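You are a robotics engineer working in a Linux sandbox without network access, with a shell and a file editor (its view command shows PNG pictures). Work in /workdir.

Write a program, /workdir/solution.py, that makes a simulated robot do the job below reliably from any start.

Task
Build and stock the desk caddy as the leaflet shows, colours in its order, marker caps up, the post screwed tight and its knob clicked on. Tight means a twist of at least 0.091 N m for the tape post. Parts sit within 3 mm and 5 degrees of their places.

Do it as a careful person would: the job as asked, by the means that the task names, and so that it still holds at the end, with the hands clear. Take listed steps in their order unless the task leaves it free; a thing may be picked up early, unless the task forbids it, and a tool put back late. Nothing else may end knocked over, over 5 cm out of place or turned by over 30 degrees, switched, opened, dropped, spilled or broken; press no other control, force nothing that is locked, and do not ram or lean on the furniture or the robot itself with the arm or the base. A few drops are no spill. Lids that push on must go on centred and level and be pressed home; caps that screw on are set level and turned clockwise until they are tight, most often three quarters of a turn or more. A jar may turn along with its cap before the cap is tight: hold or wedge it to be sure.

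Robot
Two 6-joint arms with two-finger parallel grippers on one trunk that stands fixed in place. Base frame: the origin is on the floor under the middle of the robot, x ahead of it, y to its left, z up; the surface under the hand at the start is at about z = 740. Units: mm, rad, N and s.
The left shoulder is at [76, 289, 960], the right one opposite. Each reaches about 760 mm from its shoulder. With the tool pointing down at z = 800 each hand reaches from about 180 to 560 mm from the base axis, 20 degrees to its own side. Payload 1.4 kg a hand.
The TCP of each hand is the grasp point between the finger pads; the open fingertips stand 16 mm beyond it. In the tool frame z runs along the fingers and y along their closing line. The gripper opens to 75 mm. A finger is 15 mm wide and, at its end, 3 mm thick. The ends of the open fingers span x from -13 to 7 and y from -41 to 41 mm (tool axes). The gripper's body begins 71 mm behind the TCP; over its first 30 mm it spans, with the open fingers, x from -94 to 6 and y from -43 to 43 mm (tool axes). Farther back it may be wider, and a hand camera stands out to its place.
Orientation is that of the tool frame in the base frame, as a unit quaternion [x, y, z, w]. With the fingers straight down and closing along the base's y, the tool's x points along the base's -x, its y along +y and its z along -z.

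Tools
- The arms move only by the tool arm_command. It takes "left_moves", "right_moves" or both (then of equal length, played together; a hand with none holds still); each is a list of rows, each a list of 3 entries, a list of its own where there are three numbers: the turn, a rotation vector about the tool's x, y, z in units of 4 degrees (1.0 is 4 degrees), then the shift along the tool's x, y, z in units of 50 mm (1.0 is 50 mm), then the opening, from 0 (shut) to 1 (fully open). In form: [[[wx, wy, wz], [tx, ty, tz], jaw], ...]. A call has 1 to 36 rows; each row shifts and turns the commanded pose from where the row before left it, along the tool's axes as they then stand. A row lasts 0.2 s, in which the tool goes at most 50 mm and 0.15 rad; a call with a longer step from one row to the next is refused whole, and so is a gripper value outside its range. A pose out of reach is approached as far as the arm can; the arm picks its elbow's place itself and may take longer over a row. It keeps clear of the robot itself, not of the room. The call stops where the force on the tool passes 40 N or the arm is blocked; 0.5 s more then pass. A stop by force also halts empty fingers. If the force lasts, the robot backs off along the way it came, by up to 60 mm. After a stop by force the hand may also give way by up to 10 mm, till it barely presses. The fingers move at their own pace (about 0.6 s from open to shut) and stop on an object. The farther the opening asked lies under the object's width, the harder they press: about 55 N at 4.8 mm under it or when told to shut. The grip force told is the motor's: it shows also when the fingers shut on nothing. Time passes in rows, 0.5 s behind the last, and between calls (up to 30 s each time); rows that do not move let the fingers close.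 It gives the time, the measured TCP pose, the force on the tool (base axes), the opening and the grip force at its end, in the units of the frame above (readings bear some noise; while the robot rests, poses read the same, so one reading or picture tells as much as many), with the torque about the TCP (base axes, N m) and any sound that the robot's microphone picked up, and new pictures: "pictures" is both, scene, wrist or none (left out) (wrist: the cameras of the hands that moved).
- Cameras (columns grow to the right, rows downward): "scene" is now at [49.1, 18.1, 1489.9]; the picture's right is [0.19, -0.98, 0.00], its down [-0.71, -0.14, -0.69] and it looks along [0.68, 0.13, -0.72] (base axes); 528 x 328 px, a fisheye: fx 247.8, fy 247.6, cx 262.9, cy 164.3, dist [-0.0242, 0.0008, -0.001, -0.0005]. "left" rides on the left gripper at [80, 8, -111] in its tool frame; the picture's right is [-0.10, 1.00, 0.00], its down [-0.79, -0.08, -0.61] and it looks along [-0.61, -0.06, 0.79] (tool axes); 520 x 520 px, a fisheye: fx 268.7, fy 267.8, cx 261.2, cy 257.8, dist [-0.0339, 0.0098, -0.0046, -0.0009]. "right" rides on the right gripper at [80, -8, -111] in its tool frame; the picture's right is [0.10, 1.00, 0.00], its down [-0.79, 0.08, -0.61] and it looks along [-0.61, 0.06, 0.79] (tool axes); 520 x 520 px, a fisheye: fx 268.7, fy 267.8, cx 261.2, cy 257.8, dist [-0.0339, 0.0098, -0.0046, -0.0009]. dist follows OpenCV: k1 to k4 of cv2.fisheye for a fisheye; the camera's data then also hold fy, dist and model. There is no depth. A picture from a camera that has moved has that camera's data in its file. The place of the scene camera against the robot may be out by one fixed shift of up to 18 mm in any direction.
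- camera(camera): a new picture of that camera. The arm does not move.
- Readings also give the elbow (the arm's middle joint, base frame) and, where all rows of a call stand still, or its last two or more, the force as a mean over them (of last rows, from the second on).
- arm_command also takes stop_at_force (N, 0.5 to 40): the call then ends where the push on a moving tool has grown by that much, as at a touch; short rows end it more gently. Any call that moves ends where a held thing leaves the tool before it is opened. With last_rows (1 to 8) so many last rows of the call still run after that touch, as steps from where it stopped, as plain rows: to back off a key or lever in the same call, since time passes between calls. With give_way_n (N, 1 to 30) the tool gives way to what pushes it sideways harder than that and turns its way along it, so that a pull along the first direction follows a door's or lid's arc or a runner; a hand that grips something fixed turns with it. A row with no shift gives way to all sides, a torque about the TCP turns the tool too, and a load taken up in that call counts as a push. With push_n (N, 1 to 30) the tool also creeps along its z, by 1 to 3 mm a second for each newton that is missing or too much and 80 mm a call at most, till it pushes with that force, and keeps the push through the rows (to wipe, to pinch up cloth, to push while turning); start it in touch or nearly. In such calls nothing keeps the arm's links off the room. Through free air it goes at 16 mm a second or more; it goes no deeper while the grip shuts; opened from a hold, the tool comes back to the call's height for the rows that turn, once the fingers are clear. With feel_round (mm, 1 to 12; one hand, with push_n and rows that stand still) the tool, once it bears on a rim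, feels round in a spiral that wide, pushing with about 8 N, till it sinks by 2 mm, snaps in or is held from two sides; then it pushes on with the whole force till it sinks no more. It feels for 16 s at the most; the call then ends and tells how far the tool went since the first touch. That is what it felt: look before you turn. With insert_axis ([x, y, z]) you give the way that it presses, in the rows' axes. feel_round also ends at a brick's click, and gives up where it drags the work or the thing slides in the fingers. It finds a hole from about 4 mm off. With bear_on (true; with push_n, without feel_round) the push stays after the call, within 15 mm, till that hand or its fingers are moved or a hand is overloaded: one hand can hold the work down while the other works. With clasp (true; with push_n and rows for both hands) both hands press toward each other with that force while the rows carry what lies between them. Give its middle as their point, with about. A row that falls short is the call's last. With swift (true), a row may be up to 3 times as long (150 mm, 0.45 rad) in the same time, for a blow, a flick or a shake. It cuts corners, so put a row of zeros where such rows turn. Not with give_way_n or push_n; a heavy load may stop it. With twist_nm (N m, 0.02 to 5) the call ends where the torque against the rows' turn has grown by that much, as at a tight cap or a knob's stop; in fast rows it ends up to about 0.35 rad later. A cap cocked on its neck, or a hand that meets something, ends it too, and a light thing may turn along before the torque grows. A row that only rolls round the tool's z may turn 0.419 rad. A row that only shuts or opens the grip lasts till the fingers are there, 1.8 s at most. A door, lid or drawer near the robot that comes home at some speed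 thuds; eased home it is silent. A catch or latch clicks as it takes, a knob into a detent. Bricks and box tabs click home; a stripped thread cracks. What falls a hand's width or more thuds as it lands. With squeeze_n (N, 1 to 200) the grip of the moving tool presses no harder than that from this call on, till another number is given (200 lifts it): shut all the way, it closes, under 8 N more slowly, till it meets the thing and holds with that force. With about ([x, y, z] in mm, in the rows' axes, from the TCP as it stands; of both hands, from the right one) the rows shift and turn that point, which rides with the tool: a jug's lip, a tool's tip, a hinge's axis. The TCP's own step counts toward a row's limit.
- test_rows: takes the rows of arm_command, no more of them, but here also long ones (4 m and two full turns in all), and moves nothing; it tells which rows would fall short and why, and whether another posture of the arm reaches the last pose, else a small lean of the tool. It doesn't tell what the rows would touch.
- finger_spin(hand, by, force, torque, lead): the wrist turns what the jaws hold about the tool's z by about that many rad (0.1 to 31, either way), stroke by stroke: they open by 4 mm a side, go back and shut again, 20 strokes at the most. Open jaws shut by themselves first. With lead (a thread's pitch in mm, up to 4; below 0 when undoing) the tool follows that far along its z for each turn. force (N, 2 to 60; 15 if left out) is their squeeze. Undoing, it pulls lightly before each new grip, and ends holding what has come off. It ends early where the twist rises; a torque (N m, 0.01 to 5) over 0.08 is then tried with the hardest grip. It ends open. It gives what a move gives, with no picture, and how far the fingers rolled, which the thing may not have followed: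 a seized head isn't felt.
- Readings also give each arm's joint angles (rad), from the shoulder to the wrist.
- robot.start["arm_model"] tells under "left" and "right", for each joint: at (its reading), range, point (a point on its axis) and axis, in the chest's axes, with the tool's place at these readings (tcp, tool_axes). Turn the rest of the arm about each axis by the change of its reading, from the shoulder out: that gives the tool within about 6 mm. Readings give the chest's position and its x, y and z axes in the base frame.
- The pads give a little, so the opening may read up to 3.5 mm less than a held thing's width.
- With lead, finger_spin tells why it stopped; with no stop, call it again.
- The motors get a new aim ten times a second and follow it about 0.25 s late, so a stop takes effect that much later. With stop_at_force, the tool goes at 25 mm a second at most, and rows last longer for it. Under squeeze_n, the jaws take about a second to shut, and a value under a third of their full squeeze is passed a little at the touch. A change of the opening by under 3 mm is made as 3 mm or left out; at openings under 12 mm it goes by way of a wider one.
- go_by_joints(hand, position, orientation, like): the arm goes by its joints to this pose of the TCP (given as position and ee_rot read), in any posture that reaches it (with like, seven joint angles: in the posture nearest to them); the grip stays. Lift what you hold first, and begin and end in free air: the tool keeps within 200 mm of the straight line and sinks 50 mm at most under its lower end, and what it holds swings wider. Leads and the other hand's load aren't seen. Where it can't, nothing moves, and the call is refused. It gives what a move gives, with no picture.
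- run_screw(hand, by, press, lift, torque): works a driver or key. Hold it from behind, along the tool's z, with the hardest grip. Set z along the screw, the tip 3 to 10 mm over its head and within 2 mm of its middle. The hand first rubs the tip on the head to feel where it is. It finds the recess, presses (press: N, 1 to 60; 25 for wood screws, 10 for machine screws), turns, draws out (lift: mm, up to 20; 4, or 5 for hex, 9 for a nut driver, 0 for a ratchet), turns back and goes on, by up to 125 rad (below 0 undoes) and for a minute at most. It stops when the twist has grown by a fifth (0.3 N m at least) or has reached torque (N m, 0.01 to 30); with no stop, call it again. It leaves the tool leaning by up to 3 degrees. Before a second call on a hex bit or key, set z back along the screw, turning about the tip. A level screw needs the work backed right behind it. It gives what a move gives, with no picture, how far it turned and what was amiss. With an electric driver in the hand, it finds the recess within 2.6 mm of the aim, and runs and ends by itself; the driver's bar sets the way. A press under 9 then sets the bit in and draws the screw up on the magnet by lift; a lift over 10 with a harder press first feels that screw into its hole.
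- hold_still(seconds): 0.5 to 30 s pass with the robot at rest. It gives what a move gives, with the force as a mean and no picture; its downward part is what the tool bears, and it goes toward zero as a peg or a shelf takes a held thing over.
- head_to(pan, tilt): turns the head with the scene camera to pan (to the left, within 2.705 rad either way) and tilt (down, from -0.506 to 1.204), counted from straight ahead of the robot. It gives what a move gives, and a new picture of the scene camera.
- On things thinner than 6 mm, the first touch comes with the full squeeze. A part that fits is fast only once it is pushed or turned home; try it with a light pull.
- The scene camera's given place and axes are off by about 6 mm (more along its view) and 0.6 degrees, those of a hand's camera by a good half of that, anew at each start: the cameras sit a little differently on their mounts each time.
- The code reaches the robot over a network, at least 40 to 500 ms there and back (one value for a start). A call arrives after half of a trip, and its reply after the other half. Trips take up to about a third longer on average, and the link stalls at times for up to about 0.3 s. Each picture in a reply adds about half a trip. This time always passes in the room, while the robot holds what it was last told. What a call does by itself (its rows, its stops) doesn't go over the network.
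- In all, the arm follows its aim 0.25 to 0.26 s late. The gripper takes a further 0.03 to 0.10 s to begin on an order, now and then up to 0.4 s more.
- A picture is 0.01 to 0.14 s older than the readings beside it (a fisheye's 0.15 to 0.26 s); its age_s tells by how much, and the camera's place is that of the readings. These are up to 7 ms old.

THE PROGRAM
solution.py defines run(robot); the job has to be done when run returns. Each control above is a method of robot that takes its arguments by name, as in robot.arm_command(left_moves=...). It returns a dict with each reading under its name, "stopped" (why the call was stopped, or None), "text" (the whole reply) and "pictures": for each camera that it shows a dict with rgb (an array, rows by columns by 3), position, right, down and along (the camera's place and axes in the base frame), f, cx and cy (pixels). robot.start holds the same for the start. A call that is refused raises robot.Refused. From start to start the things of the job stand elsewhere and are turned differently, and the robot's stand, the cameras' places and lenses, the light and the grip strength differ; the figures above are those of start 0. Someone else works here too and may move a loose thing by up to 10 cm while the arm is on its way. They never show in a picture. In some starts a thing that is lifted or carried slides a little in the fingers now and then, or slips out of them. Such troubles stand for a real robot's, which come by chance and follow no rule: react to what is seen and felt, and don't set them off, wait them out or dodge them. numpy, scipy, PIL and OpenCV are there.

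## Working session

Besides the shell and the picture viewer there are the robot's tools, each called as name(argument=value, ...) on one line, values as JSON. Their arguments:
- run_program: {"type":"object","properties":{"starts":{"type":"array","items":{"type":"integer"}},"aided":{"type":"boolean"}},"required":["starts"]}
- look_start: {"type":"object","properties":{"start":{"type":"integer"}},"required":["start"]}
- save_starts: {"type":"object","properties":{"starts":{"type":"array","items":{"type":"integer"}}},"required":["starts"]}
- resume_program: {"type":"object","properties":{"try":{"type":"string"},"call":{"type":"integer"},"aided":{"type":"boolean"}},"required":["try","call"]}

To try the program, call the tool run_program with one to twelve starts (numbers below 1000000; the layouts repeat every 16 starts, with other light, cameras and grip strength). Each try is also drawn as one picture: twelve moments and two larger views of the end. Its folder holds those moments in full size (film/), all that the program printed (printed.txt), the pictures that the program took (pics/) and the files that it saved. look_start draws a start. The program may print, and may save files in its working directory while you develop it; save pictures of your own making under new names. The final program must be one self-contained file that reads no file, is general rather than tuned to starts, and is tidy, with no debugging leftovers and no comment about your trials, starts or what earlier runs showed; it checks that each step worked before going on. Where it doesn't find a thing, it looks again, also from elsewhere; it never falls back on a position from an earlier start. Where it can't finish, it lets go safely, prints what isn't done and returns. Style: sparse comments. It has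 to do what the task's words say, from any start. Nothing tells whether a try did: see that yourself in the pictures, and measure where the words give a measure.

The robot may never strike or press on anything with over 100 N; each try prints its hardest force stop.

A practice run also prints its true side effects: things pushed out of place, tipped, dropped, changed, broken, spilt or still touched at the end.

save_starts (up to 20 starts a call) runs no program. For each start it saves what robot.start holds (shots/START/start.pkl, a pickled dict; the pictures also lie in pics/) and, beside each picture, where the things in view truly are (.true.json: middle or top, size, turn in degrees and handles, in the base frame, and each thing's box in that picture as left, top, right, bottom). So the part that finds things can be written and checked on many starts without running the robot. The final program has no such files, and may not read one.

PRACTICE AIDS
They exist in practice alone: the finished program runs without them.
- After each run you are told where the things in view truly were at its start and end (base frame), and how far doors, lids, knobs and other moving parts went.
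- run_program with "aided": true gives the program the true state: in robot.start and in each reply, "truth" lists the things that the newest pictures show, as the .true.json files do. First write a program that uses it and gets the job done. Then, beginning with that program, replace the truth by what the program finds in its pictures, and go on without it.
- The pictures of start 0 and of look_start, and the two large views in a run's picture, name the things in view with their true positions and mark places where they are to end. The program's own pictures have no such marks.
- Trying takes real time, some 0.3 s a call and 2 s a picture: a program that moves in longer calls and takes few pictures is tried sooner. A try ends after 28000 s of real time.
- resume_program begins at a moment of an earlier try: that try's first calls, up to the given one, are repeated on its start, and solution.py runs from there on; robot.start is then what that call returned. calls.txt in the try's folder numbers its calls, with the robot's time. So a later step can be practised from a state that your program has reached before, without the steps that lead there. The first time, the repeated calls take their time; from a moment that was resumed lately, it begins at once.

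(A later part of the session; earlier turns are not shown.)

```bash
cd /workdir/dev; cat src/a_geom.py src/b_parts.py src/c_kin.py
```

```text
"""Builds and stocks the desk caddy. Units: mm, rad, N."""
from collections import namedtuple
from functools import cache, cached_property, partial
from itertools import permutations, product

import cv2
import numpy as np
from scipy.linalg import block_diag
from scipy.spatial import ConvexHull, cKDTree
from scipy.spatial.transform import Rotation

# ---------------------------------------------------------------- geometry

X, Y, Z = np.eye(3)
DEG = np.pi / 180


def rot(axis, angle):
    return cv2.Rodrigues(np.asarray(axis, float) * angle)[0]


def rotvec(R):
    return Rotation.from_matrix(R).as_rotvec()


def frame(p=(0, 0, 0), R=None):
    T = np.eye(4)
    T[:3, 3] = p
    if R is not None:
        T[:3, :3] = R
    return T


def flat(x, y, z, yaw=0.0):
    return frame((x, y, z), rot(Z, yaw))


def inverse(T):
    out = np.array(T)
    out[..., :3, :3] = np.swapaxes(T[..., :3, :3], -1, -2)
    out[..., :3, 3:] = -out[..., :3, :3] @ T[..., :3, 3:]
    return out


def apply(T, P):
    """Points moved by one frame, or by each of several."""
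    return np.asarray(P, float) @ np.swapaxes(T[..., :3, :3], -1, -2) + (T[:3, 3] if T.ndim == 2 else T[..., None, :3, 3])


def motion(v):
    """The rigid motion with shift v[:3] and rotation vector v[3:]."""
    return frame(v[:3], rot(v[3:], 1.0))


def twist(T):
    return np.r_[T[:3, 3], rotvec(T[:3, :3])]


def adjoint(T):
    """Turns a small motion in the frame's own axes into one about the origin."""
    R = T[:3, :3]
    return np.block([[R, np.cross(T[:3, 3], R.T).T], [np.zeros((3, 3)), R]])


def shifted(T, d):
    out = np.array(T)
    out[..., :3, 3] += d
    return out


def turned(T, w, about):
    R = rot(w, 1.0)
    return frame(about + R @ (T[:3, 3] - about), R @ T[:3, :3])


def blend(A, B, t):
    w = rotvec(A[:3, :3].T @ B[:3, :3])
    return frame(A[:3, 3] + t * (B[:3, 3] - A[:3, 3]), A[:3, :3] @ rot(w, t))


def yaw_of(T):
    return np.arctan2(T[1, 0], T[0, 0])


def wrap(a, period=2 * np.pi):
    return (a + period / 2) % period - period / 2


def norm(v):
    return np.linalg.norm(v, axis=-1)


def unit(v):
    v = np.asarray(v, float)
    return v / np.maximum(norm(v), 1e-9)[..., None]


def angle_between(a, b):
    return np.arccos(np.clip(unit(a) @ unit(b), -1, 1))


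def corners(lo, hi):
    return np.array(list(product(*zip(lo, hi))), float)


def grid(*axes):
    return np.array(list(product(*axes)), float)


def rectangle(lo, hi):
    return [(lo[0], lo[1]), (hi[0], lo[1]), (hi[0], hi[1]), (lo[0], hi[1])]


def spokes(n):
    a = np.arange(n) * 2 * np.pi / n
    return np.c_[np.cos(a), np.sin(a), 0 * a]


def rod(a, b, radius):
    """Points round the two ends of a cylinder."""
    u = unit(np.cross(np.subtract(b, a), (0.3, 0.5, 0.8)))
    rim = radius * spokes(10)[:, :2] @ [u, unit(np.cross(np.subtract(b, a), u))]
    return np.r_[a + rim, b + rim]


class Solid:
    """A convex body."""

    def __init__(self, points):
        hull = ConvexHull(points)
        self.points = np.asarray(points, float)[hull.vertices]
        self.facets = hull.points[hull.simplices]
        planes = np.unique(hull.equations.round(4), axis=0)
        self.normals, self.offsets = planes[:, :3], planes[:, 3]
        self.centre = (self.points.min(0) + self.points.max(0)) / 2
        self.radius = norm(self.points - self.centre).max()

    def distance(self, P):
        """A lower bound of the distance of points, negative inside."""
        return (P @ self.normals.T + self.offsets).max(-1)

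    def hides(self, eye, P, grow):
        a = self.normals @ eye + self.offsets - grow
        d = (P - eye) @ self.normals.T
        t = -a / np.where(np.abs(d) < 1e-9, 1e-9, d)
        enter = np.where(d < 0, t, 0).max(-1)
        leave = np.where(d >= 0, t, 1).min(-1)
        return enter < np.minimum(leave, 1)

    def skin(self, step):
        """Points all over the surface, about a step apart."""
        P = [self.points]
        for facet in self.facets:
            n = int(norm(facet - np.roll(facet, 1, 0)).max() / step * 2) + 1
            w = np.argwhere(np.add.outer(range(n + 1), range(n + 1)) <= n) / n
            P.append(facet[0] + w @ (facet[1:] - facet[0]))
        P = np.concatenate(P)
        first = np.unique(np.round(P / step), axis=0, return_index=True)[1]
        return P[np.union1d(first, np.arange(len(self.points)))]

    @cached_property
    def coat(self):
        return self.skin(9.0)


SUMMED = np.array([(1, 0, 0, 0), (0, 1, 0, 0), (0, 0, 1, 1)])


class Shape:
    """A part as its sharp edges, its curved faces, spots of its colour and the convex bodies that fill it."""

    def __init__(self):
        self.edges, self.creases = np.zeros((2, 0, 4, 3))
        self.curved = np.zeros((0, 4))
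        self.spots = np.zeros((0, 2, 3))
        self.solids = []

    def line(self, a, b, n1, n2, step=2.5):
        a, b = np.asarray(a, float), np.asarray(b, float)
        n = max(1, int(norm(b - a) / step))
        rows = np.tile(np.array([a, unit(b - a), n1, n2], float), (n, 1, 1))
        rows[:, 0] += np.outer((np.arange(n) + 0.5) / n, b - a)
        self.edges = np.concatenate([self.edges, rows])
        return self

    def prism(self, outline, lo, hi, axes=(X, Y, Z), hole=False):
        """Edges of a counter-clockwise outline in the first two axes, drawn out along the third."""
        u, v, w = axes
        P = np.array([a * u + b * v for a, b in outline])
        out = [np.cross(unit(b - a), np.cross(u, v)) for a, b in zip(P, np.roll(P, -1, 0))]
        for i, (a, b) in enumerate(zip(P, np.roll(P, -1, 0))):
            self.line(a + hi * w, b + hi * w, w, -out[i] if hole else out[i])
            if not hole:
                self.line(a + lo * w, b + lo * w, -w, out[i])
                if out[i] @ out[i - 1] < 0.8:
                    self.line(a + lo * w, a + hi * w, out[i], out[i - 1])
        return self

    def fill(self, points):
        self.solids.append(Solid(points))
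        return self

    def box(self, lo, hi):
        return self.prism(rectangle(lo, hi), lo[2], hi[2]).fill(corners(lo, hi))

    def circle(self, radius, z, up, x=0.0, hole=False):
        out = spokes(max(12, int(3 * radius)))
        rows = np.stack([radius * out + (x, 0, z), np.cross(Z, out), 0 * out + up * Z, -out if hole else out], 1)
        self.edges = np.concatenate([self.edges, rows])
        return self

    def lathe(self, profile, x=0.0):
        """A convex round body from its rising profile of radius and height."""
        profile = np.array(profile, float)
        slopes = np.divide(*np.diff(profile, axis=0).T)
        for a, b, slope in zip(profile, profile[1:], slopes):
            n = max(1, int(norm(b - a) / 2.2))
            self.curved = np.r_[self.curved, [(x, *(a + t * (b - a)), slope) for t in (np.arange(n) + 0.5) / n]]
        for (r, z), below, above in zip(profile[1:], slopes, slopes[1:]):
            out = spokes(int(3 * r))
            self.creases = np.r_[self.creases, np.stack([r * out + (x, 0, z), np.cross(Z, out), out - below * Z, out - above * Z], 1)]
        return self.fill(np.concatenate([r * spokes(16) + (x, 0, z) for r, z in profile]))

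    def cylinder(self, radius, lo, hi):
        return self.lathe([(radius, lo), (radius, hi)]).circle(radius, lo, -1).circle(radius, hi, 1)

    def paint(self, P, normals):
        self.spots = np.concatenate([self.spots, np.stack([P, 0 * P + normals], 1)])
        return self

    def silhouette(self, eye):
        """Points where the round faces turn away from an eye, each with the directions along and out of the outline."""
        facing = np.einsum("nkj,nj->nk", self.creases[:, 2:], eye - self.creases[:, 0])
        x, r, z, slope = self.curved.T
        cosine = (r + slope * (eye[2] - z)) / np.hypot(eye[0] - x, eye[1])
        rows = [SUMMED @ self.creases[facing.prod(1) < 0]]
        for side in (-1, 1):
            angle = np.arctan2(eye[1], eye[0] - x) + side * np.arccos(np.clip(cosine, -1, 1))
            out = np.c_[np.cos(angle), np.sin(angle), 0 * x]
            rows.append(np.stack([r[:, None] * out + np.c_[x, 0 * x, z], unit(slope[:, None] * out + Z), out], 1)[np.abs(cosine) < 1])
        return np.concatenate(rows)

    def contour(self, eye):
        """The same for all outlines that face an eye."""
        facing = np.einsum("nkj,nj->nk", self.edges[:, 2:], unit(eye - self.edges[:, 0]))
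        return np.r_[SUMMED @ self.edges[facing.max(1) > 0.03], self.silhouette(eye)]

    def upper_edges(self, up):
        """Short stretches of the outlines that show from all sides above."""
        sharp = self.edges[(self.edges[:, 2:] @ up).max(1) > 0.6, :2]
        return np.cumsum(sharp if len(sharp) > 20 or len(self.curved) < 6 else np.r_[sharp, self.silhouette(1e4 * up + X)[:, :2]], 1)

    def facing_spots(self, eye):
        return self.spots[(unit(eye - self.spots[:, 0]) * self.spots[:, 1]).sum(1) > 0.25, 0]

    @cached_property
    def points(self):
        return np.concatenate([solid.points for solid in self.solids])

    @cached_property
    def skin(self):
        return np.concatenate([solid.skin(6.0) for solid in self.solids])

    @cached_property
    def centre(self):
        return (self.points.min(0) + self.points.max(0)) / 2

    @cached_property
    def radius(self):
        return norm(self.points - self.centre).max()

    @cached_property
    def step(self):
        return np.clip(self.radius / 16, 3.5, 10)
# ---------------------------------------------------------------- parts

TABLE = 740.0
BASE_TOP, GROOVE_FLOOR, GROOVE_X, GROOVE_Y, STUD_X = 13.5, 7.5, -37.3, 25.0, 106.5
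WALL_TOP, SLOTS = 56.8, (-81.7, -52.6, -23.6, 81.7)
HOLES = (-32.0, 0.0, 32.0)
RACK_FLOOR, LONG_RACK, CROSS_RACK, MARKER_RACK = 4.0, (-21, 21), (-57, -19, 19, 57), (-46, 0, 46)
POST_RADIUS, POST_LENGTH, POST_FOOT, KNOB_RADIUS = 13.2, 67.0, 1.8, 19.0
ROLL_HEIGHT, MARKER_RADIUS = 15.0, 6.45
LEAFLET_SIZE, LEAFLET_LEAN = (427.0, 304.0), 29.5 * DEG
PALETTES = {"roll": ("black", "orange", "purple", "white"), "memo": ("pink", "yellow"), "marker": ("blue", "green", "red")}
# Where the leaflet's panels draw the parts of a kind, in the order of their places on the caddy.
DRAWN = {
    "roll": [[(-21.8, 131.7), (-21.8, 146.7), (79.8, 135.3), (79.8, 150)]],
    "memo": [[(18.8, 66.3), (26.8, 64.7)], [(116.8, 46.3), (127.2, 46.3)]],
    "marker": [[(-64.5, 62.3), (-55.8, 61.3), (-47.2, 59.7)], [(36.8, 69.7), (46.5, 68), (55.5, 66)]],
}
UPRIGHT = (X, Z, -Y)
FULL_OPENING = 75.0
CAMERA_SOLIDS = [Solid(corners((70, -22, -134), (104, 22, -99))), Solid(rod((-15, 0, -116), (85, 0, -116), 12))]


def base_shape():
    shape = Shape().box((-141, -48, 0), (141, 48, BASE_TOP))
    for y in (-GROOVE_Y, GROOVE_Y):
        shape.prism(rectangle((GROOVE_X - 94.1, y - 3.1), (GROOVE_X + 94.1, y + 3.1)), 0, BASE_TOP, hole=True)
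    shape.lathe([(3, BASE_TOP), (3, 23), (0.8, 26)], STUD_X)
    return shape.paint(grid(np.linspace(-132, 132, 12), (-40, -10, 10, 40), [BASE_TOP]), Z)


def long_wall_shape():
    outline, top = [(-93.5, 0), (93.5, 0), (93.5, WALL_TOP)], WALL_TOP
    for x in SLOTS[::-1]:
        outline += [(x + 4.5, top), (x + 3, top - 1.5), (x + 3, 31.6), (x - 3, 31.6), (x - 3, top - 1.5), (x - 4.5, top)]
    shape = Shape().prism(outline + [(-93.5, top)], -2.5, 2.5, UPRIGHT).fill(corners((-93.5, -2.5, 0), (93.5, 2.5, 31.6)))
    for a, b in zip((-96.5,) + SLOTS, SLOTS + (96.5,)):
        shape.fill(corners((a + 3, -2.5, 30), (b - 3, 2.5, top)))
    for side in (-1, 1):
        shape.paint(grid((-88, -67, -38, -8, 15, 40, 67, 88), [2.5 * side], (22, 45)), side * Y)
    return shape.paint(grid((-67, -38, -8, 15, 40, 67), [0], [top]), Z)


def cross_wall_shape():
    arch = [(39 * np.cos(a), 51.4 + 14.4 * np.sin(a)) for a in np.linspace(0, np.pi, 19)]
    outline = [(-39, 0)]
    for x in (-GROOVE_Y, GROOVE_Y):
        outline += [(x - 3.05, 0), (x - 3.05, 26), (x + 3.05, 26), (x + 3.05, 0)]
    shape = Shape().prism(outline + [(39, 0)] + arch, -2.5, 2.5, UPRIGHT)
    shape.fill([(x, y, z) for x, z in arch[::2] + [(-39, 26), (39, 26)] for y in (-2.5, 2.5)])
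    for a, b in ((-39, -28.05), (-21.95, 21.95), (28.05, 39)):
        shape.fill(corners((a, -2.5, 0), (b, 2.5, 28)))
    for side in (-1, 1):
        shape.paint(grid((-30, -10, 10, 30), [2.5 * side], (36, 52)), side * Y)
    return shape.paint(np.array([(x, 0, z) for x, z in arch[5:14:2]]), Z)


def rack_shape(x, y, z, grooves=(), reach=0.0):
    shape = Shape().box((-x, -y, 0), (x, y, z))
    for at in grooves:
        shape.prism(rectangle((-reach, at - 3), (reach, at + 3)), 0, z, hole=True)
    top = np.r_[grid(np.linspace(5 - x, x - 5, 6), (5 - y, y - 5), [z]), grid((5 - x, x - 5), np.linspace(5 - y, y - 5, 5), [z])]
    return shape.paint(top, Z)


def plate_shape():
    shape = Shape().box((-49.5, -27.7, 6.3), (49.5, 27.7, 16)).fill(corners((-46, -20, 0), (46, 20, 7)))
    for x in HOLES:
        shape.circle(7.2, 16, 1, x, hole=True)
    return shape.paint(np.r_[grid((-43, -21, 0, 21, 43), (-21, 21), [16]), grid((-16, 16), [0], [16])], Z)


def post_shape():
    r, h = POST_RADIUS, POST_LENGTH
    shape = Shape().lathe([(r - 0.5, POST_FOOT), (r, POST_FOOT + 0.5), (r, h - 3), (r - 2.3, h)]).fill(rod(0 * Z, 3 * Z, 6))
    shape.circle(r - 0.5, POST_FOOT, -1).circle(r - 2.3, h, 1)
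    shape.lathe([(3.9, h), (3.9, h + 9), (2.9, h + 10.2)]).circle(2.9, h + 10.2, 1)
    for z in (8, 24, 40, 54):
        shape.paint(r * spokes(10) + z * Z, spokes(10))
    return shape


def knob_shape():
    r = KNOB_RADIUS
    shape = Shape().lathe([(r - 2, 0), (r, 2), (r, 14), (15.2, 20)]).circle(r - 2, 0, -1).circle(15.2, 20, 1)
    return shape.paint(9 * spokes(8) + 20 * Z, Z).paint(r * spokes(8) + 8 * Z, spokes(8))


def roll_shape():
    shape = Shape().cylinder(21, 0, ROLL_HEIGHT).circle(14.4, ROLL_HEIGHT, 1, hole=True)
    return shape.paint(18.8 * spokes(16) + ROLL_HEIGHT * Z, Z).paint(21 * spokes(16) + 7.5 * Z, spokes(16))


def memo_shape():
    shape = Shape().box((-10.35, -20.8, 0), (10.35, 20.8, 77.8)).paint(grid((-5, 5), (-15, 0, 15), [77.8]), Z)
    for side in (-1, 1):
        shape.paint(grid([10.35 * side], (-14, 14), (10, 40, 68)), side * X)
        shape.paint(grid([0], [20.8 * side], (10, 40, 68)), side * Y)
    return shape


def marker_shape():
    r = MARKER_RADIUS
    shape = Shape().lathe([(r - 0.8, 0), (r, 1), (r, 119.3), (r - 1, 122.3)]).circle(r - 0.8, 0, -1).circle(r - 1, 122.3, 1)
    for z in (44.3, 76.6, 83.3):
        shape.circle(r, z, 0)
    for z in (52, 68, 92, 102, 112):
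        shape.paint(r * spokes(10) + z * Z, spokes(10))
    return shape


def leaflet_shape():
    (w, h), (across, up, out) = LEAFLET_SIZE, LEAFLET_PLANE[:3, :3].T
    shape = Shape().prism(rectangle((-w / 2, 0), (w / 2, h)), -0.1, 0, (across, up, out))
    shape.fill(apply(LEAFLET_PLANE, corners((-w / 2, 0, -3), (w / 2, h, 0))))
    return shape.paint(apply(LEAFLET_PLANE, grid(np.linspace(5 - w / 2, w / 2 - 5, 9), np.linspace(5, h - 5, 6), [0])), out)


def finger_shape(side):
    """One finger of the shut hand, in the tool's axes."""
    inner, outer = [(5.3, 0, 16), (7, 0, -2), (6.4, 3.4, -53)], [(6.2, 2.7, 16), (6.2, 7.6, -11.4), (6.5, 22.7, -48.6)]
    back = [(-3.2, 0, 16), (-15.4, 0, 3.3), (-37.3, 1.5, -21.2)]
    inner, outer, back = (np.array(P, float) * (1, side, 1) for P in (inner, outer, back))
    shape = Shape()
    for P, normal in ((outer, side * Y), (back, -side * Y), (inner, -side * Y)):
        for a, b in zip(P, P[1:]):
            shape.line(a, b, normal, normal if P is back else X)
    shape.line(inner[0], outer[0], X, X, 1.0)
    shape.fill(np.r_[inner[:2], outer[:2], back[:2], np.array([(-3.2, 2.7, 16), (7, 0, -11), (-28, 0, -11), (-28, 6, -11)]) * (1, side, 1)])
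    root = [(7, 0, -2), (6.2, 7.6, -11.4), (-28, 0, -11), (-28, 6, -11), (6.5, 4, -60), (6.5, 25, -60), (6.5, 22.7, -48.6), (-70, 4, -60),
            (-62, 25, -60), (-60, 3, -47), (-60, 12, -47)]
    shape.fill(np.array(root) * (1, side, 1))
    return shape.fill(corners((-96, 3 * side, -72), (5, 26 * side, -55)))


def palm_shape():
    shape = Shape().fill(corners((-96, -44, -84), (7, 44, -61))).fill(rod((-44, 0, -80), (-44, 0, -200), 32))
    shape.solids += CAMERA_SOLIDS
    return shape.fill(corners((-96, -18, -104), (-70, 18, -80)))


LEAFLET_PLANE = frame(R=rot(Y, LEAFLET_LEAN) @ np.array([-Y, Z, -X]).T)
SHAPES = {
    "base": base_shape(), "long wall": long_wall_shape(), "cross wall": cross_wall_shape(), "plate": plate_shape(),
    "post": post_shape(), "knob": knob_shape(), "roll": roll_shape(), "memo": memo_shape(), "marker": marker_shape(),
    "long rack": rack_shape(103, 38, 15.3, LONG_RACK, 94), "cross rack": rack_shape(48.2, 74.2, 15, CROSS_RACK, 39.5),
    "marker rack": rack_shape(69.5, 21.8, 34.3),
    "leaflet": leaflet_shape(), "left finger": finger_shape(-1), "right finger": finger_shape(1), "palm": palm_shape(),
}


def resting(kind, up, period):
    """The pose of a part that rests on the table at the origin with one of its axes up, and the turns to try."""
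    shape = SHAPES[kind]
    R = np.eye(3) if up[2] > 0.5 else rot(X, np.pi) if up[2] < -0.5 else rot(np.cross(up, Z), np.pi / 2)
    place = -R @ shape.centre * (1, 1, 0) + (TABLE - (shape.points @ R[2]).min()) * Z
    return frame(place, R), np.arange(0, period + 1e-6, (6 if shape.radius > 80 else 12) * DEG)


USUAL_RESTS = {
    "leaflet": [(frame((0, 0, TABLE)), np.arange(-30, 31, 5) * DEG)], "base": [resting("base", Z, 2 * np.pi)],
    "post": [resting("post", X, 2 * np.pi), resting("post", Z, 0)], "knob": [resting("knob", Z, 0)], "roll": [resting("roll", Z, 0)],
    **{kind: [resting(kind, Z, np.pi)] for kind in ("long rack", "cross rack", "marker rack", "plate", "memo")},
}
OTHER_RESTS = {
    "long wall": [resting("long wall", up, 2 * np.pi) for up in (Y, -Y)], "cross wall": [resting("cross wall", Y, 2 * np.pi)],
    "plate": [resting("plate", -Z, np.pi), resting("plate", Y, 2 * np.pi)], "marker": [resting("marker", X, 2 * np.pi)],
    "knob": [resting("knob", X, 2 * np.pi)], "roll": [resting("roll", X, np.pi)], "memo": [resting("memo", up, np.pi) for up in (X, Y)],
}
# ---------------------------------------------------------------- arm geometry

DOWN = np.diag([-1.0, 1.0, -1.0])
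JOINT_LOW = np.array([-2.583, -1.536, 0.035, -1.536, 0.035, -2.059])
JOINT_HIGH = np.array([3.019, 2.059, 3.054, 1.536, 3.107, 2.059])
UPPER_ARM, FOREARM, WRIST_LINK, HAND = 264.0, np.array([-60.0, 0, 245]), 74.0, np.array([44.0, 0, 166.3])
FULL_STRETCH = UPPER_ARM + norm(FOREARM)


def spin(axis, angles):
    """Rotations about a base axis (0, 1 or 2), for any number of angles."""
    R = np.zeros(np.shape(angles) + (3, 3))
    i, j = (axis + 1) % 3, (axis + 2) % 3
    R[..., axis, axis] = 1
    R[..., i, i] = R[..., j, j] = np.cos(angles)
    R[..., j, i] = np.sin(angles)
    R[..., i, j] = -R[..., j, i]
    return R


def shoulder(side):
    return np.array([60.0, 300.0 * side, 960.0])


def linkage(side, q):
    """The tool's pose, and a point and the direction of each joint's axis; side is 1 on the left, -1 on the right."""
    R1 = spin(2, -side * q[..., 0])
    R2 = R1 @ spin(1, q[..., 1])
    R3 = R2 @ spin(1, q[..., 2])
    R4 = R3 @ spin(1, q[..., 3])
    R5 = R4 @ spin(0, -side * q[..., 4])
    R = R5 @ spin(1, q[..., 5]) @ spin(0, side * np.pi / 2)
    steps = [0 * R1[..., 0] + shoulder(side), 20 * R1[..., 0], UPPER_ARM * R2[..., 2], R3 @ FOREARM, WRIST_LINK * R4[..., 2]]
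    points = np.cumsum(np.stack(steps + [0 * steps[0]], -2), -2)
    axes = np.stack([-side * R1[..., 2], R1[..., 1], R1[..., 1], R1[..., 1], -side * R4[..., 0], R5[..., 1]], -2)
    T = np.zeros(R.shape[:-2] + (4, 4))
    T[..., :3, :3], T[..., :3, 3], T[..., 3, 3] = R, points[..., 5, :] + R @ HAND, 1
    return T, points, axes


def joints_for(side, T):
    """The joint angles for a pose of the tool, and how much farther the arm could stretch."""
    R = T[..., :3, :3]
    x, y, z = np.moveaxis(T[..., :3, 3] - R @ HAND - shoulder(side), -1, 0)
    heading = np.arctan2(y, x)
    M = spin(2, -heading) @ R
    pitch = np.arctan2(M[..., 0, 2], M[..., 2, 2]) % (2 * np.pi)
    q5 = np.arccos(np.clip(-side * M[..., 1, 2], -1, 1))
    N = spin(0, side * q5) @ spin(1, -pitch) @ M @ spin(0, -side * np.pi / 2)
    out, up = np.hypot(x, y) - 20 - WRIST_LINK * np.sin(pitch), z - WRIST_LINK * np.cos(pitch)
    span, fore = np.hypot(out, up), norm(FOREARM)
    bend = np.arccos(np.clip((span ** 2 - UPPER_ARM ** 2 - fore ** 2) / (2 * UPPER_ARM * fore), -1, 1))
    q2 = np.arctan2(out, up) - np.arctan2(fore * np.sin(bend), UPPER_ARM + fore * np.cos(bend))
    q3 = bend + np.arctan2(-FOREARM[0], FOREARM[2])
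    q = np.stack([-side * heading, q2, q3, pitch - q2 - q3, q5, np.arctan2(N[..., 0, 2], N[..., 0, 0])], -1)
    return q, FULL_STRETCH - span


def joint_loads(side, q):
    """Rough torques of the arm's own weight, in N m."""
    T, P, axes = linkage(side, q)
    centres = [(P[..., 1, :] + P[..., 2, :]) / 2, (P[..., 2, :] + P[..., 3, :]) / 2, (P[..., 3, :] + P[..., 4, :]) / 2,
               P[..., 4, :], P[..., 4, :] + T[..., :3, :3] @ (5, 0, 70)]
    levers = axes[..., 1:2] * X - axes[..., :1] * Y
    return sum(0.00981 * mass * ((centre[..., None, :] - P) * levers).sum(-1) * (np.arange(6) < i + 2)
               for i, (centre, mass) in enumerate(zip(centres, (1.3, 1.0, 0.45, 0.4, 0.7))))
```

```bash
cd /workdir/dev; cat src/d_picture.py src/e_world.py
```

```text
# ---------------------------------------------------------------- pictures

# Each colour from its palest to its deepest tint, as log(red / green) and log(blue / green), and its log brightness.
COLOURS = {
    "table": ((0.12, -0.10), (0.30, -0.32), (4.2, 5.1)), "wood": ((0.04, -0.22), (0.22, -0.44), (5.1, 5.6)),
    "grey": ((-0.05, 0.04), (0.02, -0.04), (4.4, 5.5)), "cream": ((0.0, 0.0), (0.06, -0.12), (4.5, 5.6)),
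    "white": ((-0.03, 0.02), (0.04, -0.07), (5.15, 5.6)), "black": ((0.0, 0.0), (0.12, -0.12), (2.0, 4.2)),
    "teal": ((-0.16, -0.04), (-0.55, -0.12), (3.8, 5.6)), "blue": ((-0.18, 0.14), (-0.6, 0.5), (3.8, 5.5)),
    "green": ((-0.18, -0.38), (-0.45, -0.9), (3.8, 5.5)), "red": ((0.55, -0.1), (1.25, -0.1), (4.0, 5.5)),
    "purple": ((0.1, 0.14), (0.33, 0.5), (4.0, 5.6)), "orange": ((0.17, -0.38), (0.7, -1.15), (4.3, 5.6)),
    "yellow": ((0.02, -0.5), (0.25, -1.5), (4.2, 5.6)), "pink": ((0.2, 0.12), (0.6, 0.03), (4.3, 5.6)),
}


@cache
def colour_chances(colour):
    """How likely each entry of a table of all pixel values is to show a colour, or one of several."""
    if isinstance(colour, tuple):
        return np.max([colour_chances(c) for c in colour], 0)
    levels = np.log(((np.arange(40) + 0.5) / 2.5) ** 2 + 8)
    r, g, b = (a.ravel() for a in np.meshgrid(levels, levels, levels, indexing="ij"))
    tint, light = np.c_[r - g, b - g], np.max([r, g, b], 0)

    def chance(pale, deep, lights):
        way = np.subtract(deep, pale)
        nearest = pale + np.clip((tint - pale) @ way / (way @ way), 0, 1)[:, None] * way
        off = norm(tint - nearest) / (0.04 + 0.07 * norm(nearest))
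        return np.exp(-0.5 * (off ** 2 + ((light - np.clip(light, *lights)) / 0.16) ** 2))
    own = chance(*COLOURS[colour])
    return (own / (own + 0.05 + chance(*COLOURS["table"]))).astype(np.float32)


class Picture:
    """One fisheye picture; its camera is a body whose pose is being estimated."""

    def __init__(self, data, camera):
        self.camera, self.rgb = camera, np.asarray(data["rgb"])
        self.focus = np.array([data["f"], data.get("fy", data["f"])])
        self.middle = np.array([data["cx"], data["cy"]])
        self.distortion = np.array(data.get("dist", np.zeros(4)), float)
        self.smooth = cv2.GaussianBlur(self.rgb.astype(np.float32), (0, 0), 0.6)
        self.size, self.arms = np.array(self.rgb.shape[1::-1]), []
        self.aim()

    def aim(self, pose=None):
        self.pose = self.camera.pose() if pose is None else pose
        self.eye = self.pose[:3, 3]

    def stretch(self, angle):
        t = np.minimum(angle * angle, 1.7)
        k = self.distortion
        return 1 + t * (k[0] + t * (k[1] + t * (k[2] + t * k[3])))

    def project(self, P):
        Q = (P - self.eye) @ self.pose[:3, :3]
        r = np.maximum(np.hypot(Q[..., 0], Q[..., 1]), 1e-9)
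        angle = np.arctan2(r, Q[..., 2])
        return Q[..., :2] * (angle * self.stretch(angle) / r)[..., None] * self.focus + self.middle

    def rays(self, uv):
        m = (uv - self.middle) / self.focus
        angle = norm(m)
        for _ in range(6):
            angle = norm(m) / self.stretch(angle)
        return np.concatenate([unit(m) * np.sin(angle)[..., None], np.cos(angle)[..., None]], -1) @ self.pose[:3, :3].T

    def flow(self, P):
        """Pixels of points, and how they shift with a small motion of the points about the origin."""
        uv = self.project(P)
        G = np.stack([self.project(P + 0.01 * e) - uv for e in (X, Y, Z)], -1) / 0.01
        return uv, np.concatenate([G, np.cross(P[:, None], G)], -1)

    def covers(self, uv):
        return np.all((uv > 4) & (uv < self.size - 5), -1) & (norm(uv - self.middle) < 262)

    def index(self, uv):
        u, v = np.moveaxis(np.clip(uv + 0.5, 0, self.size - 1).astype(np.int32), -1, 0)
        return v, u

    @cached_property
    def ridges(self):
        """For eight directions, how well each pixel looks like an edge across that direction."""
        image = cv2.GaussianBlur(np.log(self.smooth + 20), (0, 0), 0.9)
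        gx, gy = cv2.Sobel(image, -1, 1, 0, scale=1 / 8), cv2.Sobel(image, -1, 0, 1, scale=1 / 8)
        xx, xy, yy = (cv2.transform(a * b, np.ones((1, 3))) for a, b in ((gx, gx), (gx, gy), (gy, gy)))
        strength = [np.minimum(np.sqrt(np.abs(c * c * xx + 2 * c * s * xy + s * s * yy)) / 0.14, 1)
                    for c, s, _ in spokes(16)[:8].astype(np.float32)]
        return np.array([cv2.GaussianBlur(strength[i] - strength[i - 4], (0, 0), 0.9) for i in range(8)])

    @cached_property
    def palette(self):
        """Each pixel's place in the table of all pixel values."""
        r, g, b = np.moveaxis(np.minimum(np.sqrt(self.smooth) * 2.5, 39).astype(np.int32), -1, 0)
        return (r * 40 + g) * 40 + b

    def likeness(self, colour, uv):
        return colour_chances(colour)[self.palette[self.index(uv)]]

    def colour_at(self, uv):
        return self.smooth[self.index(uv)]

    def ridge_at(self, uv, normals):
        sector = np.round(np.arctan2(normals[..., 1], normals[..., 0]) * 8 / np.pi).astype(int) % 8
        return self.ridges[(sector,) + self.index(uv)]

    def edges_near(self, uv, normals, reach):
        """For each point the offset of the best edge along its normal, less the bloom of its bright side, and a weight."""
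        steps = np.arange(-np.ceil(reach.max()) - 1, np.ceil(reach.max()) + 1.01, 0.5)
        across = 0
        for aside in (-1, 0, 1):
            at = (uv[:, None] + steps[:, None] * normals[:, None] + aside * (normals[:, None, ::-1] * (1, -1))).astype(np.float32)
            across = across + cv2.remap(self.smooth, at[..., 0], at[..., 1], cv2.INTER_LINEAR, borderMode=cv2.BORDER_REPLICATE) / 3
        slope = norm(across[:, 2:] - across[:, :-2])
        contrast = slope[:, 1:-1] / (across[:, 2:-2].mean(-1) + 25)
        peak = (slope[:, 1:-1] >= slope[:, :-2]) & (slope[:, 1:-1] > slope[:, 2:]) & (np.abs(steps[2:-2]) <= reach[:, None])
        merit = peak * np.minimum(contrast, 0.25) * np.exp(-0.5 * (steps[2:-2] / (0.6 * reach[:, None])) ** 2)
        i, j = np.arange(len(uv)), merit.argmax(1)
        a, b, c = slope[i, j], slope[i, j + 1], slope[i, j + 2]
        weight = np.clip((contrast[i, j] - 0.03) / 0.1, 0, 1) * peak[i, j]
        before, after = (across[i, np.clip(j + 2 + k, 0, len(steps) - 1)].mean(-1) for k in (-3, 3))
        bloom = 0.8 * (before - after) / (before + after + 20)
        return (steps[j + 2] + 0.25 * (a - c) / np.minimum(a - 2 * b + c, -1e-6) - bloom) * (weight > 0), weight
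# ---------------------------------------------------------------- the estimate of all poses


def loose(xy, z, tilt, yaw):
    """The spread of a pose, in mm and degrees."""
    return np.array([xy, xy, z, tilt * DEG, tilt * DEG, yaw * DEG])


Match = namedtuple("Match", "edges colour share count fits")
SWELL = 0.25  # by how many pixels a whole outline may look too fat or too thin


class Body:
    """Something with a pose relative to its parent (the room, if there is none)."""

    def __init__(self, world, kind, colour=None, parent=None, local=None, spread=None):
        self.world, self.kind, self.colour = world, kind, colour
        self.parent, self.local = parent, np.eye(4) if local is None else local
        self.at = None if spread is None else world.enrol(self, spread)
        self.known, self.misses, self.match, self.site = local is not None, 0, None, None

    def __str__(self):
        return f"{self.colour} {self.kind}" if self.kind in ("roll", "memo", "marker") else self.kind

    @property
    def shape(self):
        return SHAPES[self.kind]

    def pose(self):
        return self.local if self.parent is None else self.parent.pose() @ self.local

    def centre(self):
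        return apply(self.pose(), self.shape.centre)

    def lowest(self):
        return apply(self.pose(), self.shape.points)[:, 2].min()

    def jacobian(self):
        """How the body moves about the origin with each figure of the estimate."""
        J = np.zeros((6, len(self.world.covariance))) if self.parent is None else self.parent.jacobian()
        if self.at is not None:
            J[:, self.at] += adjoint(frame(self.pose()[:3, 3], None if self.parent is None else self.parent.pose()[:3, :3]))
        return J

    def nudge(self, d):
        self.local = frame(self.local[:3, 3] + d[:3], rot(d[3:], 1.0) @ self.local[:3, :3])

    def put(self, parent, local, spread):
        self.parent, self.local, self.known, self.misses = parent, local, True, 0
        self.world.forget(self.at, 0.0, spread)

    def loosen(self, spread, about=None):
        """Allows for a motion against the parent, about the body's origin or about a point in the parent's axes."""
        root = adjoint(frame(np.zeros(3) if about is None else about - self.local[:3, 3])) * spread
        self.world.covariance[self.at, self.at] += root @ root.T
        return root @ root.T

    def root(self):
        return self.parent.root() if isinstance(self.parent, Body) else self

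    def family(self):
        return [self] + [b for child in self.world.things if child.parent is self for b in child.family()]


class Outline:
    """The edges and colour spots of a body that one picture should show."""

    def __init__(self, body, picture, pose=None):
        self.body, pose = body, body.pose() if pose is None else pose
        eye = apply(inverse(pose), picture.eye)
        stride = max(1, int(norm(eye - body.shape.centre) / 300))
        self.points, self.directions, self.outward = body.shape.contour(eye)[::stride].swapaxes(0, 1)
        self.spots = body.shape.facing_spots(eye)

    def measure(self, picture, pose=None):
        pose = self.body.pose() if pose is None else pose
        W = apply(pose, self.points)
        self.uv, self.flow = picture.flow(W)
        along = picture.project(W + 0.5 * self.directions @ pose[:3, :3].T) - self.uv
        self.normals = unit(along)[:, ::-1] * (-1, 1)
        self.length = np.minimum(2.5 * norm(along), 1)
        self.rows = np.einsum("ni,nij->nj", self.normals, self.flow)
        self.swell = (unit(self.rows[:, :3]) * unit(self.outward @ pose[:3, :3].T)).sum(1)
        self.spot_uv, self.spot_flow = picture.flow(apply(pose, self.spots))
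        return self

    def judge(self, picture, least):
        self.measure(picture)
        offsets, weights = picture.edges_near(self.uv, self.normals, np.full(len(self.uv), 2.0))
        edges = np.average((np.abs(offsets) < 0.9) & (weights > 0.25), weights=self.length + 1e-6)
        colour = picture.likeness(self.body.colour, self.spot_uv).mean() if len(self.spots) >= 3 else 0.5
        return Match(edges, colour, self.share, len(self.points), edges + 0.25 * colour > least)


def climb(picture, outlines, covariance, rng):
    """The small motion, within a spread, that lays outlines best on the picture; and how well edges and colours agree."""
    values, vectors = np.linalg.eigh(covariance)
    root = vectors * np.sqrt(np.maximum(values, 0))
    uv, flow, normals = (np.concatenate([getattr(o, name) for o in outlines]) for name in ("uv", "flow", "normals"))
    some = rng.permutation(len(uv))[:260]
    uv, flow, normals = uv[some], flow[some] @ root, normals[some]
    spots = [(o.body.colour, o.spot_uv, o.spot_flow @ root) for o in outlines if len(o.spots)]
    count = sum(len(s[1]) for s in spots) + 1e-9

    def evidence(z):
        edges = picture.ridge_at(uv + (z @ flow.reshape(-1, 6).T).reshape(len(z), -1, 2), normals)
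        colour = sum(picture.likeness(c, p + (z @ f.reshape(-1, 6).T).reshape(len(z), -1, 2)).sum(1) for c, p, f in spots)
        return edges.mean(1), np.zeros(len(z)) + colour / count

    def merit(z):
        return np.dot((1, 0.4), evidence(z)) - 0.003 * (z * z).sum(1)

    gains, axes = np.linalg.eigh(np.einsum("nij,nik->jk", flow, flow) / len(flow))
    pixels = np.sqrt(np.maximum(gains, 1e-9))
    z = 1.3 * rng.normal(size=(int(np.clip(30 * np.prod(1 + pixels / 2), 100, 6000)), 6))
    z[0] = 0
    z = z[np.argsort(-merit(z))[:4 + len(z) // 250]]
    for step in np.geomspace(2.5, 0.35, 14):
        tries = z[:, None] + (rng.normal(size=(len(z), 14, 6)) * np.minimum(step / pixels, 0.5) * 0.7) @ axes.T
        tries[:, 0] = z
        merits = merit(tries.reshape(-1, 6)).reshape(len(z), -1)
        z = tries[np.arange(len(z)), merits.argmax(1)]
    z = z[merits.max(1).argmax()]
    return (root @ z, *np.ravel(evidence(z[None])))


class World:
    """A Kalman filter over the errors of the arms and cameras and the poses of all things, fed by edges."""

    def __init__(self):
        self.covariance, self.members = np.zeros((0, 0)), []
        self.things, self.arms = [], []
        self.rng = np.random.default_rng(0)

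    def enrol(self, member, spread):
        at = slice(len(self.covariance), len(self.covariance) + len(spread))
        self.covariance = block_diag(self.covariance, np.diag(np.square(spread)))
        self.members.append(member)
        return at

    def forget(self, at, kept, spread):
        self.covariance[at] *= np.reshape(kept, (-1, 1))
        self.covariance[:, at] *= kept
        self.covariance[at, at] += np.diag(np.square(spread))

    def shift(self, change):
        for member in self.members:
            member.nudge(change[member.at])

    def add(self, kind, colour, parent=None, local=None, spread=loose(1, 1, 1, 1)):
        self.things.append(Body(self, kind, colour, parent, local, spread))
        return self.things[-1]

    def present(self):
        return [thing for thing in self.things if thing.known and thing.root().known]

    def blockers(self, picture, without=()):
        """All convex bodies that can hide something: their owner, the body, its pose and a margin."""
        out = [(thing, solid, pose, 0.4) for thing in self.present() if thing not in without
               for pose in [thing.pose()] for solid in thing.shape.solids]
        return out + picture.arms

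    def visible(self, picture, W, owners, blockers):
        seen = picture.covers(picture.project(W))
        sight, distance = unit(W - picture.eye), norm(W - picture.eye)
        for owner, solid, pose, grow in blockers:
            to = apply(pose, solid.centre) - picture.eye
            reach = solid.radius + 2 * grow
            cone = np.sqrt(to @ to - reach ** 2) if to @ to > reach ** 2 else -np.inf
            near = np.flatnonzero(seen & (sight @ to > cone) & (distance > norm(to) - reach))
            if len(near):
                back = inverse(pose)
                margin = np.where(owners[near] == id(owner), -0.3, grow)[:, None]
                seen[near] &= ~solid.hides(apply(back, picture.eye), apply(back, W[near]), margin)
        return seen

    def outlines(self, picture, bodies, blockers=None):
        """What should be seen of some bodies."""
        outlines = [Outline(body, picture) for body in bodies]
        if not outlines:
            return []
        sets = [apply(o.body.pose(), np.r_[o.points, o.spots]) for o in outlines]
        owners = np.concatenate([np.full(len(P), id(o.body)) for P, o in zip(sets, outlines)])
        seen = self.visible(picture, np.concatenate(sets), owners, self.blockers(picture) if blockers is None else blockers)
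        for o, keep in zip(outlines, np.split(seen, np.cumsum([len(P) for P in sets]))):
            n = len(o.points)
            o.share = keep[:n].sum() / max(n, 1)
            o.points, o.directions, o.outward, o.spots = o.points[keep[:n]], o.directions[keep[:n]], o.outward[keep[:n]], o.spots[keep[n:]]
        return [o.measure(picture) for o in outlines if len(o.points) >= 6]

    def relative(self, picture, outlines):
        camera = picture.camera.jacobian()
        return np.concatenate([o.body.jacobian() - camera for o in outlines])

    def blur(self, outlines, reference):
        """How many pixels each outline may be off against a camera or another body."""
        J = reference.jacobian()
        S = [o.body.jacobian() - J for o in outlines]
        return np.array([np.sqrt(abs(np.mean(((o.rows @ (s @ self.covariance @ s.T)) * o.rows).sum(1)))) for o, s in zip(outlines, S)])

    def rough_fit(self, picture, outlines):
        """Lays outlines on the picture as one rigid group with the first; returns the change of the estimate."""
        S = self.relative(picture, outlines[:1])
        spread = S @ self.covariance @ S.T
        move = climb(picture, outlines, spread, self.rng)[0]
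        change = self.covariance @ S.T @ np.linalg.lstsq(spread, move, rcond=1e-14)[0]
        self.shift(change)
        picture.aim()
        return change

    def fine_fit(self, picture, outlines, change, reaches):
        """Fits outlines to their nearest edges; returns the change of the estimate and its new covariance."""
        S = self.relative(picture, outlines)
        cross = self.covariance @ S.T
        about = [adjoint(frame(apply(o.body.pose(), o.points.mean(0)))) * np.r_[[1] * 3, [0.5 / o.body.shape.radius] * 3]
                 * norm(o.body.centre() - picture.eye) / 2000 for o in outlines]
        slack = block_diag(*[a @ a.T for a in about])
        total = S @ cross + slack
        splits = np.cumsum([len(o.points) for o in outlines])[:-1]
        for reach in reaches:
            uv, normals = np.concatenate([o.measure(picture).uv for o in outlines]), np.concatenate([o.normals for o in outlines])
            found = picture.edges_near(uv, normals, np.full(len(uv), reach))
            offsets, weights = (np.split(a, splits) for a in found)
            step = np.zeros((len(outlines), 6))
            for _ in range(3):
                A, b = [], []
                for o, d, w, s in zip(outlines, offsets, weights, step):
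                    w = 3.0 * w * o.length / (1 + ((d - o.rows @ s) / (0.3 * reach)) ** 2) ** 2
                    weighted = o.rows.T * w - np.outer(o.rows.T @ (w * o.swell), w * o.swell) / (w @ o.swell ** 2 + SWELL ** -2)
                    A.append(weighted @ o.rows)
                    b.append(weighted @ d)
                A = block_diag(*A)
                gain = np.linalg.inv(np.eye(len(A)) + A @ total)
                pull = gain @ (np.concatenate(b) + A @ S @ change)
                step = (total @ pull - S @ change).reshape(-1, 6)
            self.shift(cross @ pull - change)
            change = cross @ pull
            picture.aim()
        covariance = self.covariance - cross @ gain @ A @ cross.T
        return change, (covariance + covariance.T) / 2

    def fit(self, picture, outlines, rough, least=0.48):
        """Takes in what a picture tells of those outlines that it bears out."""
        bodies, change = [o.body for o in outlines], np.zeros(len(self.covariance))
        if rough:
            change = self.rough_fit(picture, outlines)
            outlines = self.outlines(picture, bodies)
        good, reaches = outlines, (3.5, 2.5, 2, 2)
        while good:
            change, covariance = self.fine_fit(picture, good, change, reaches)
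            for o in outlines:
                o.body.match = o.judge(picture, least)
            kept = [o for o in good if o.body.match.fits]
            if len(kept) == len(good):
                self.covariance = covariance
                return True
            good, reaches = kept, (2.5, 2)
        self.shift(-change)
        picture.aim()
        return False

    def look(self, picture):
        """Updates the estimate from a picture; each thing's match then tells how well it was seen there."""
        fingers = [finger for arm in self.arms if arm.camera is picture.camera and not arm.held and arm.width > 25 for finger in arm.fingers]
        for body in self.things + fingers:
            body.match = None
        picture.arms = [entry for arm in self.arms for entry in arm.blockers(picture)]
        waiting = self.present() + fingers
        outlines = self.outlines(picture, waiting)
        while outlines:
            blur = self.blur(outlines, picture.camera)
            first = np.argmax([np.sqrt(len(o.points)) / max(b, 1) for o, b in zip(outlines, blur)])
            outlines.insert(0, outlines.pop(first))
            carrier = outlines[0].body.root().parent
            close = self.blur(outlines, outlines[0].body) < (2.5 if blur[first] > 1.2 else 1.2)
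            group = [o for o, near in zip(outlines, close) if near and o.body.root().parent is carrier]
            self.fit(picture, group, blur[first] > 1.2)
            waiting = [o.body for o in outlines if o not in group]
            outlines = self.outlines(picture, waiting)

    def seek(self, picture, body, spread, about=None):
        """Looks for a body in a wider spread, which is taken back if it is not there either."""
        added = body.loosen(spread, about)
        outlines = self.outlines(picture, [part for part in body.family() if part.known])
        if not (outlines and self.fit(picture, outlines, True, 0.68)):
            self.covariance[body.at, body.at] -= added
```

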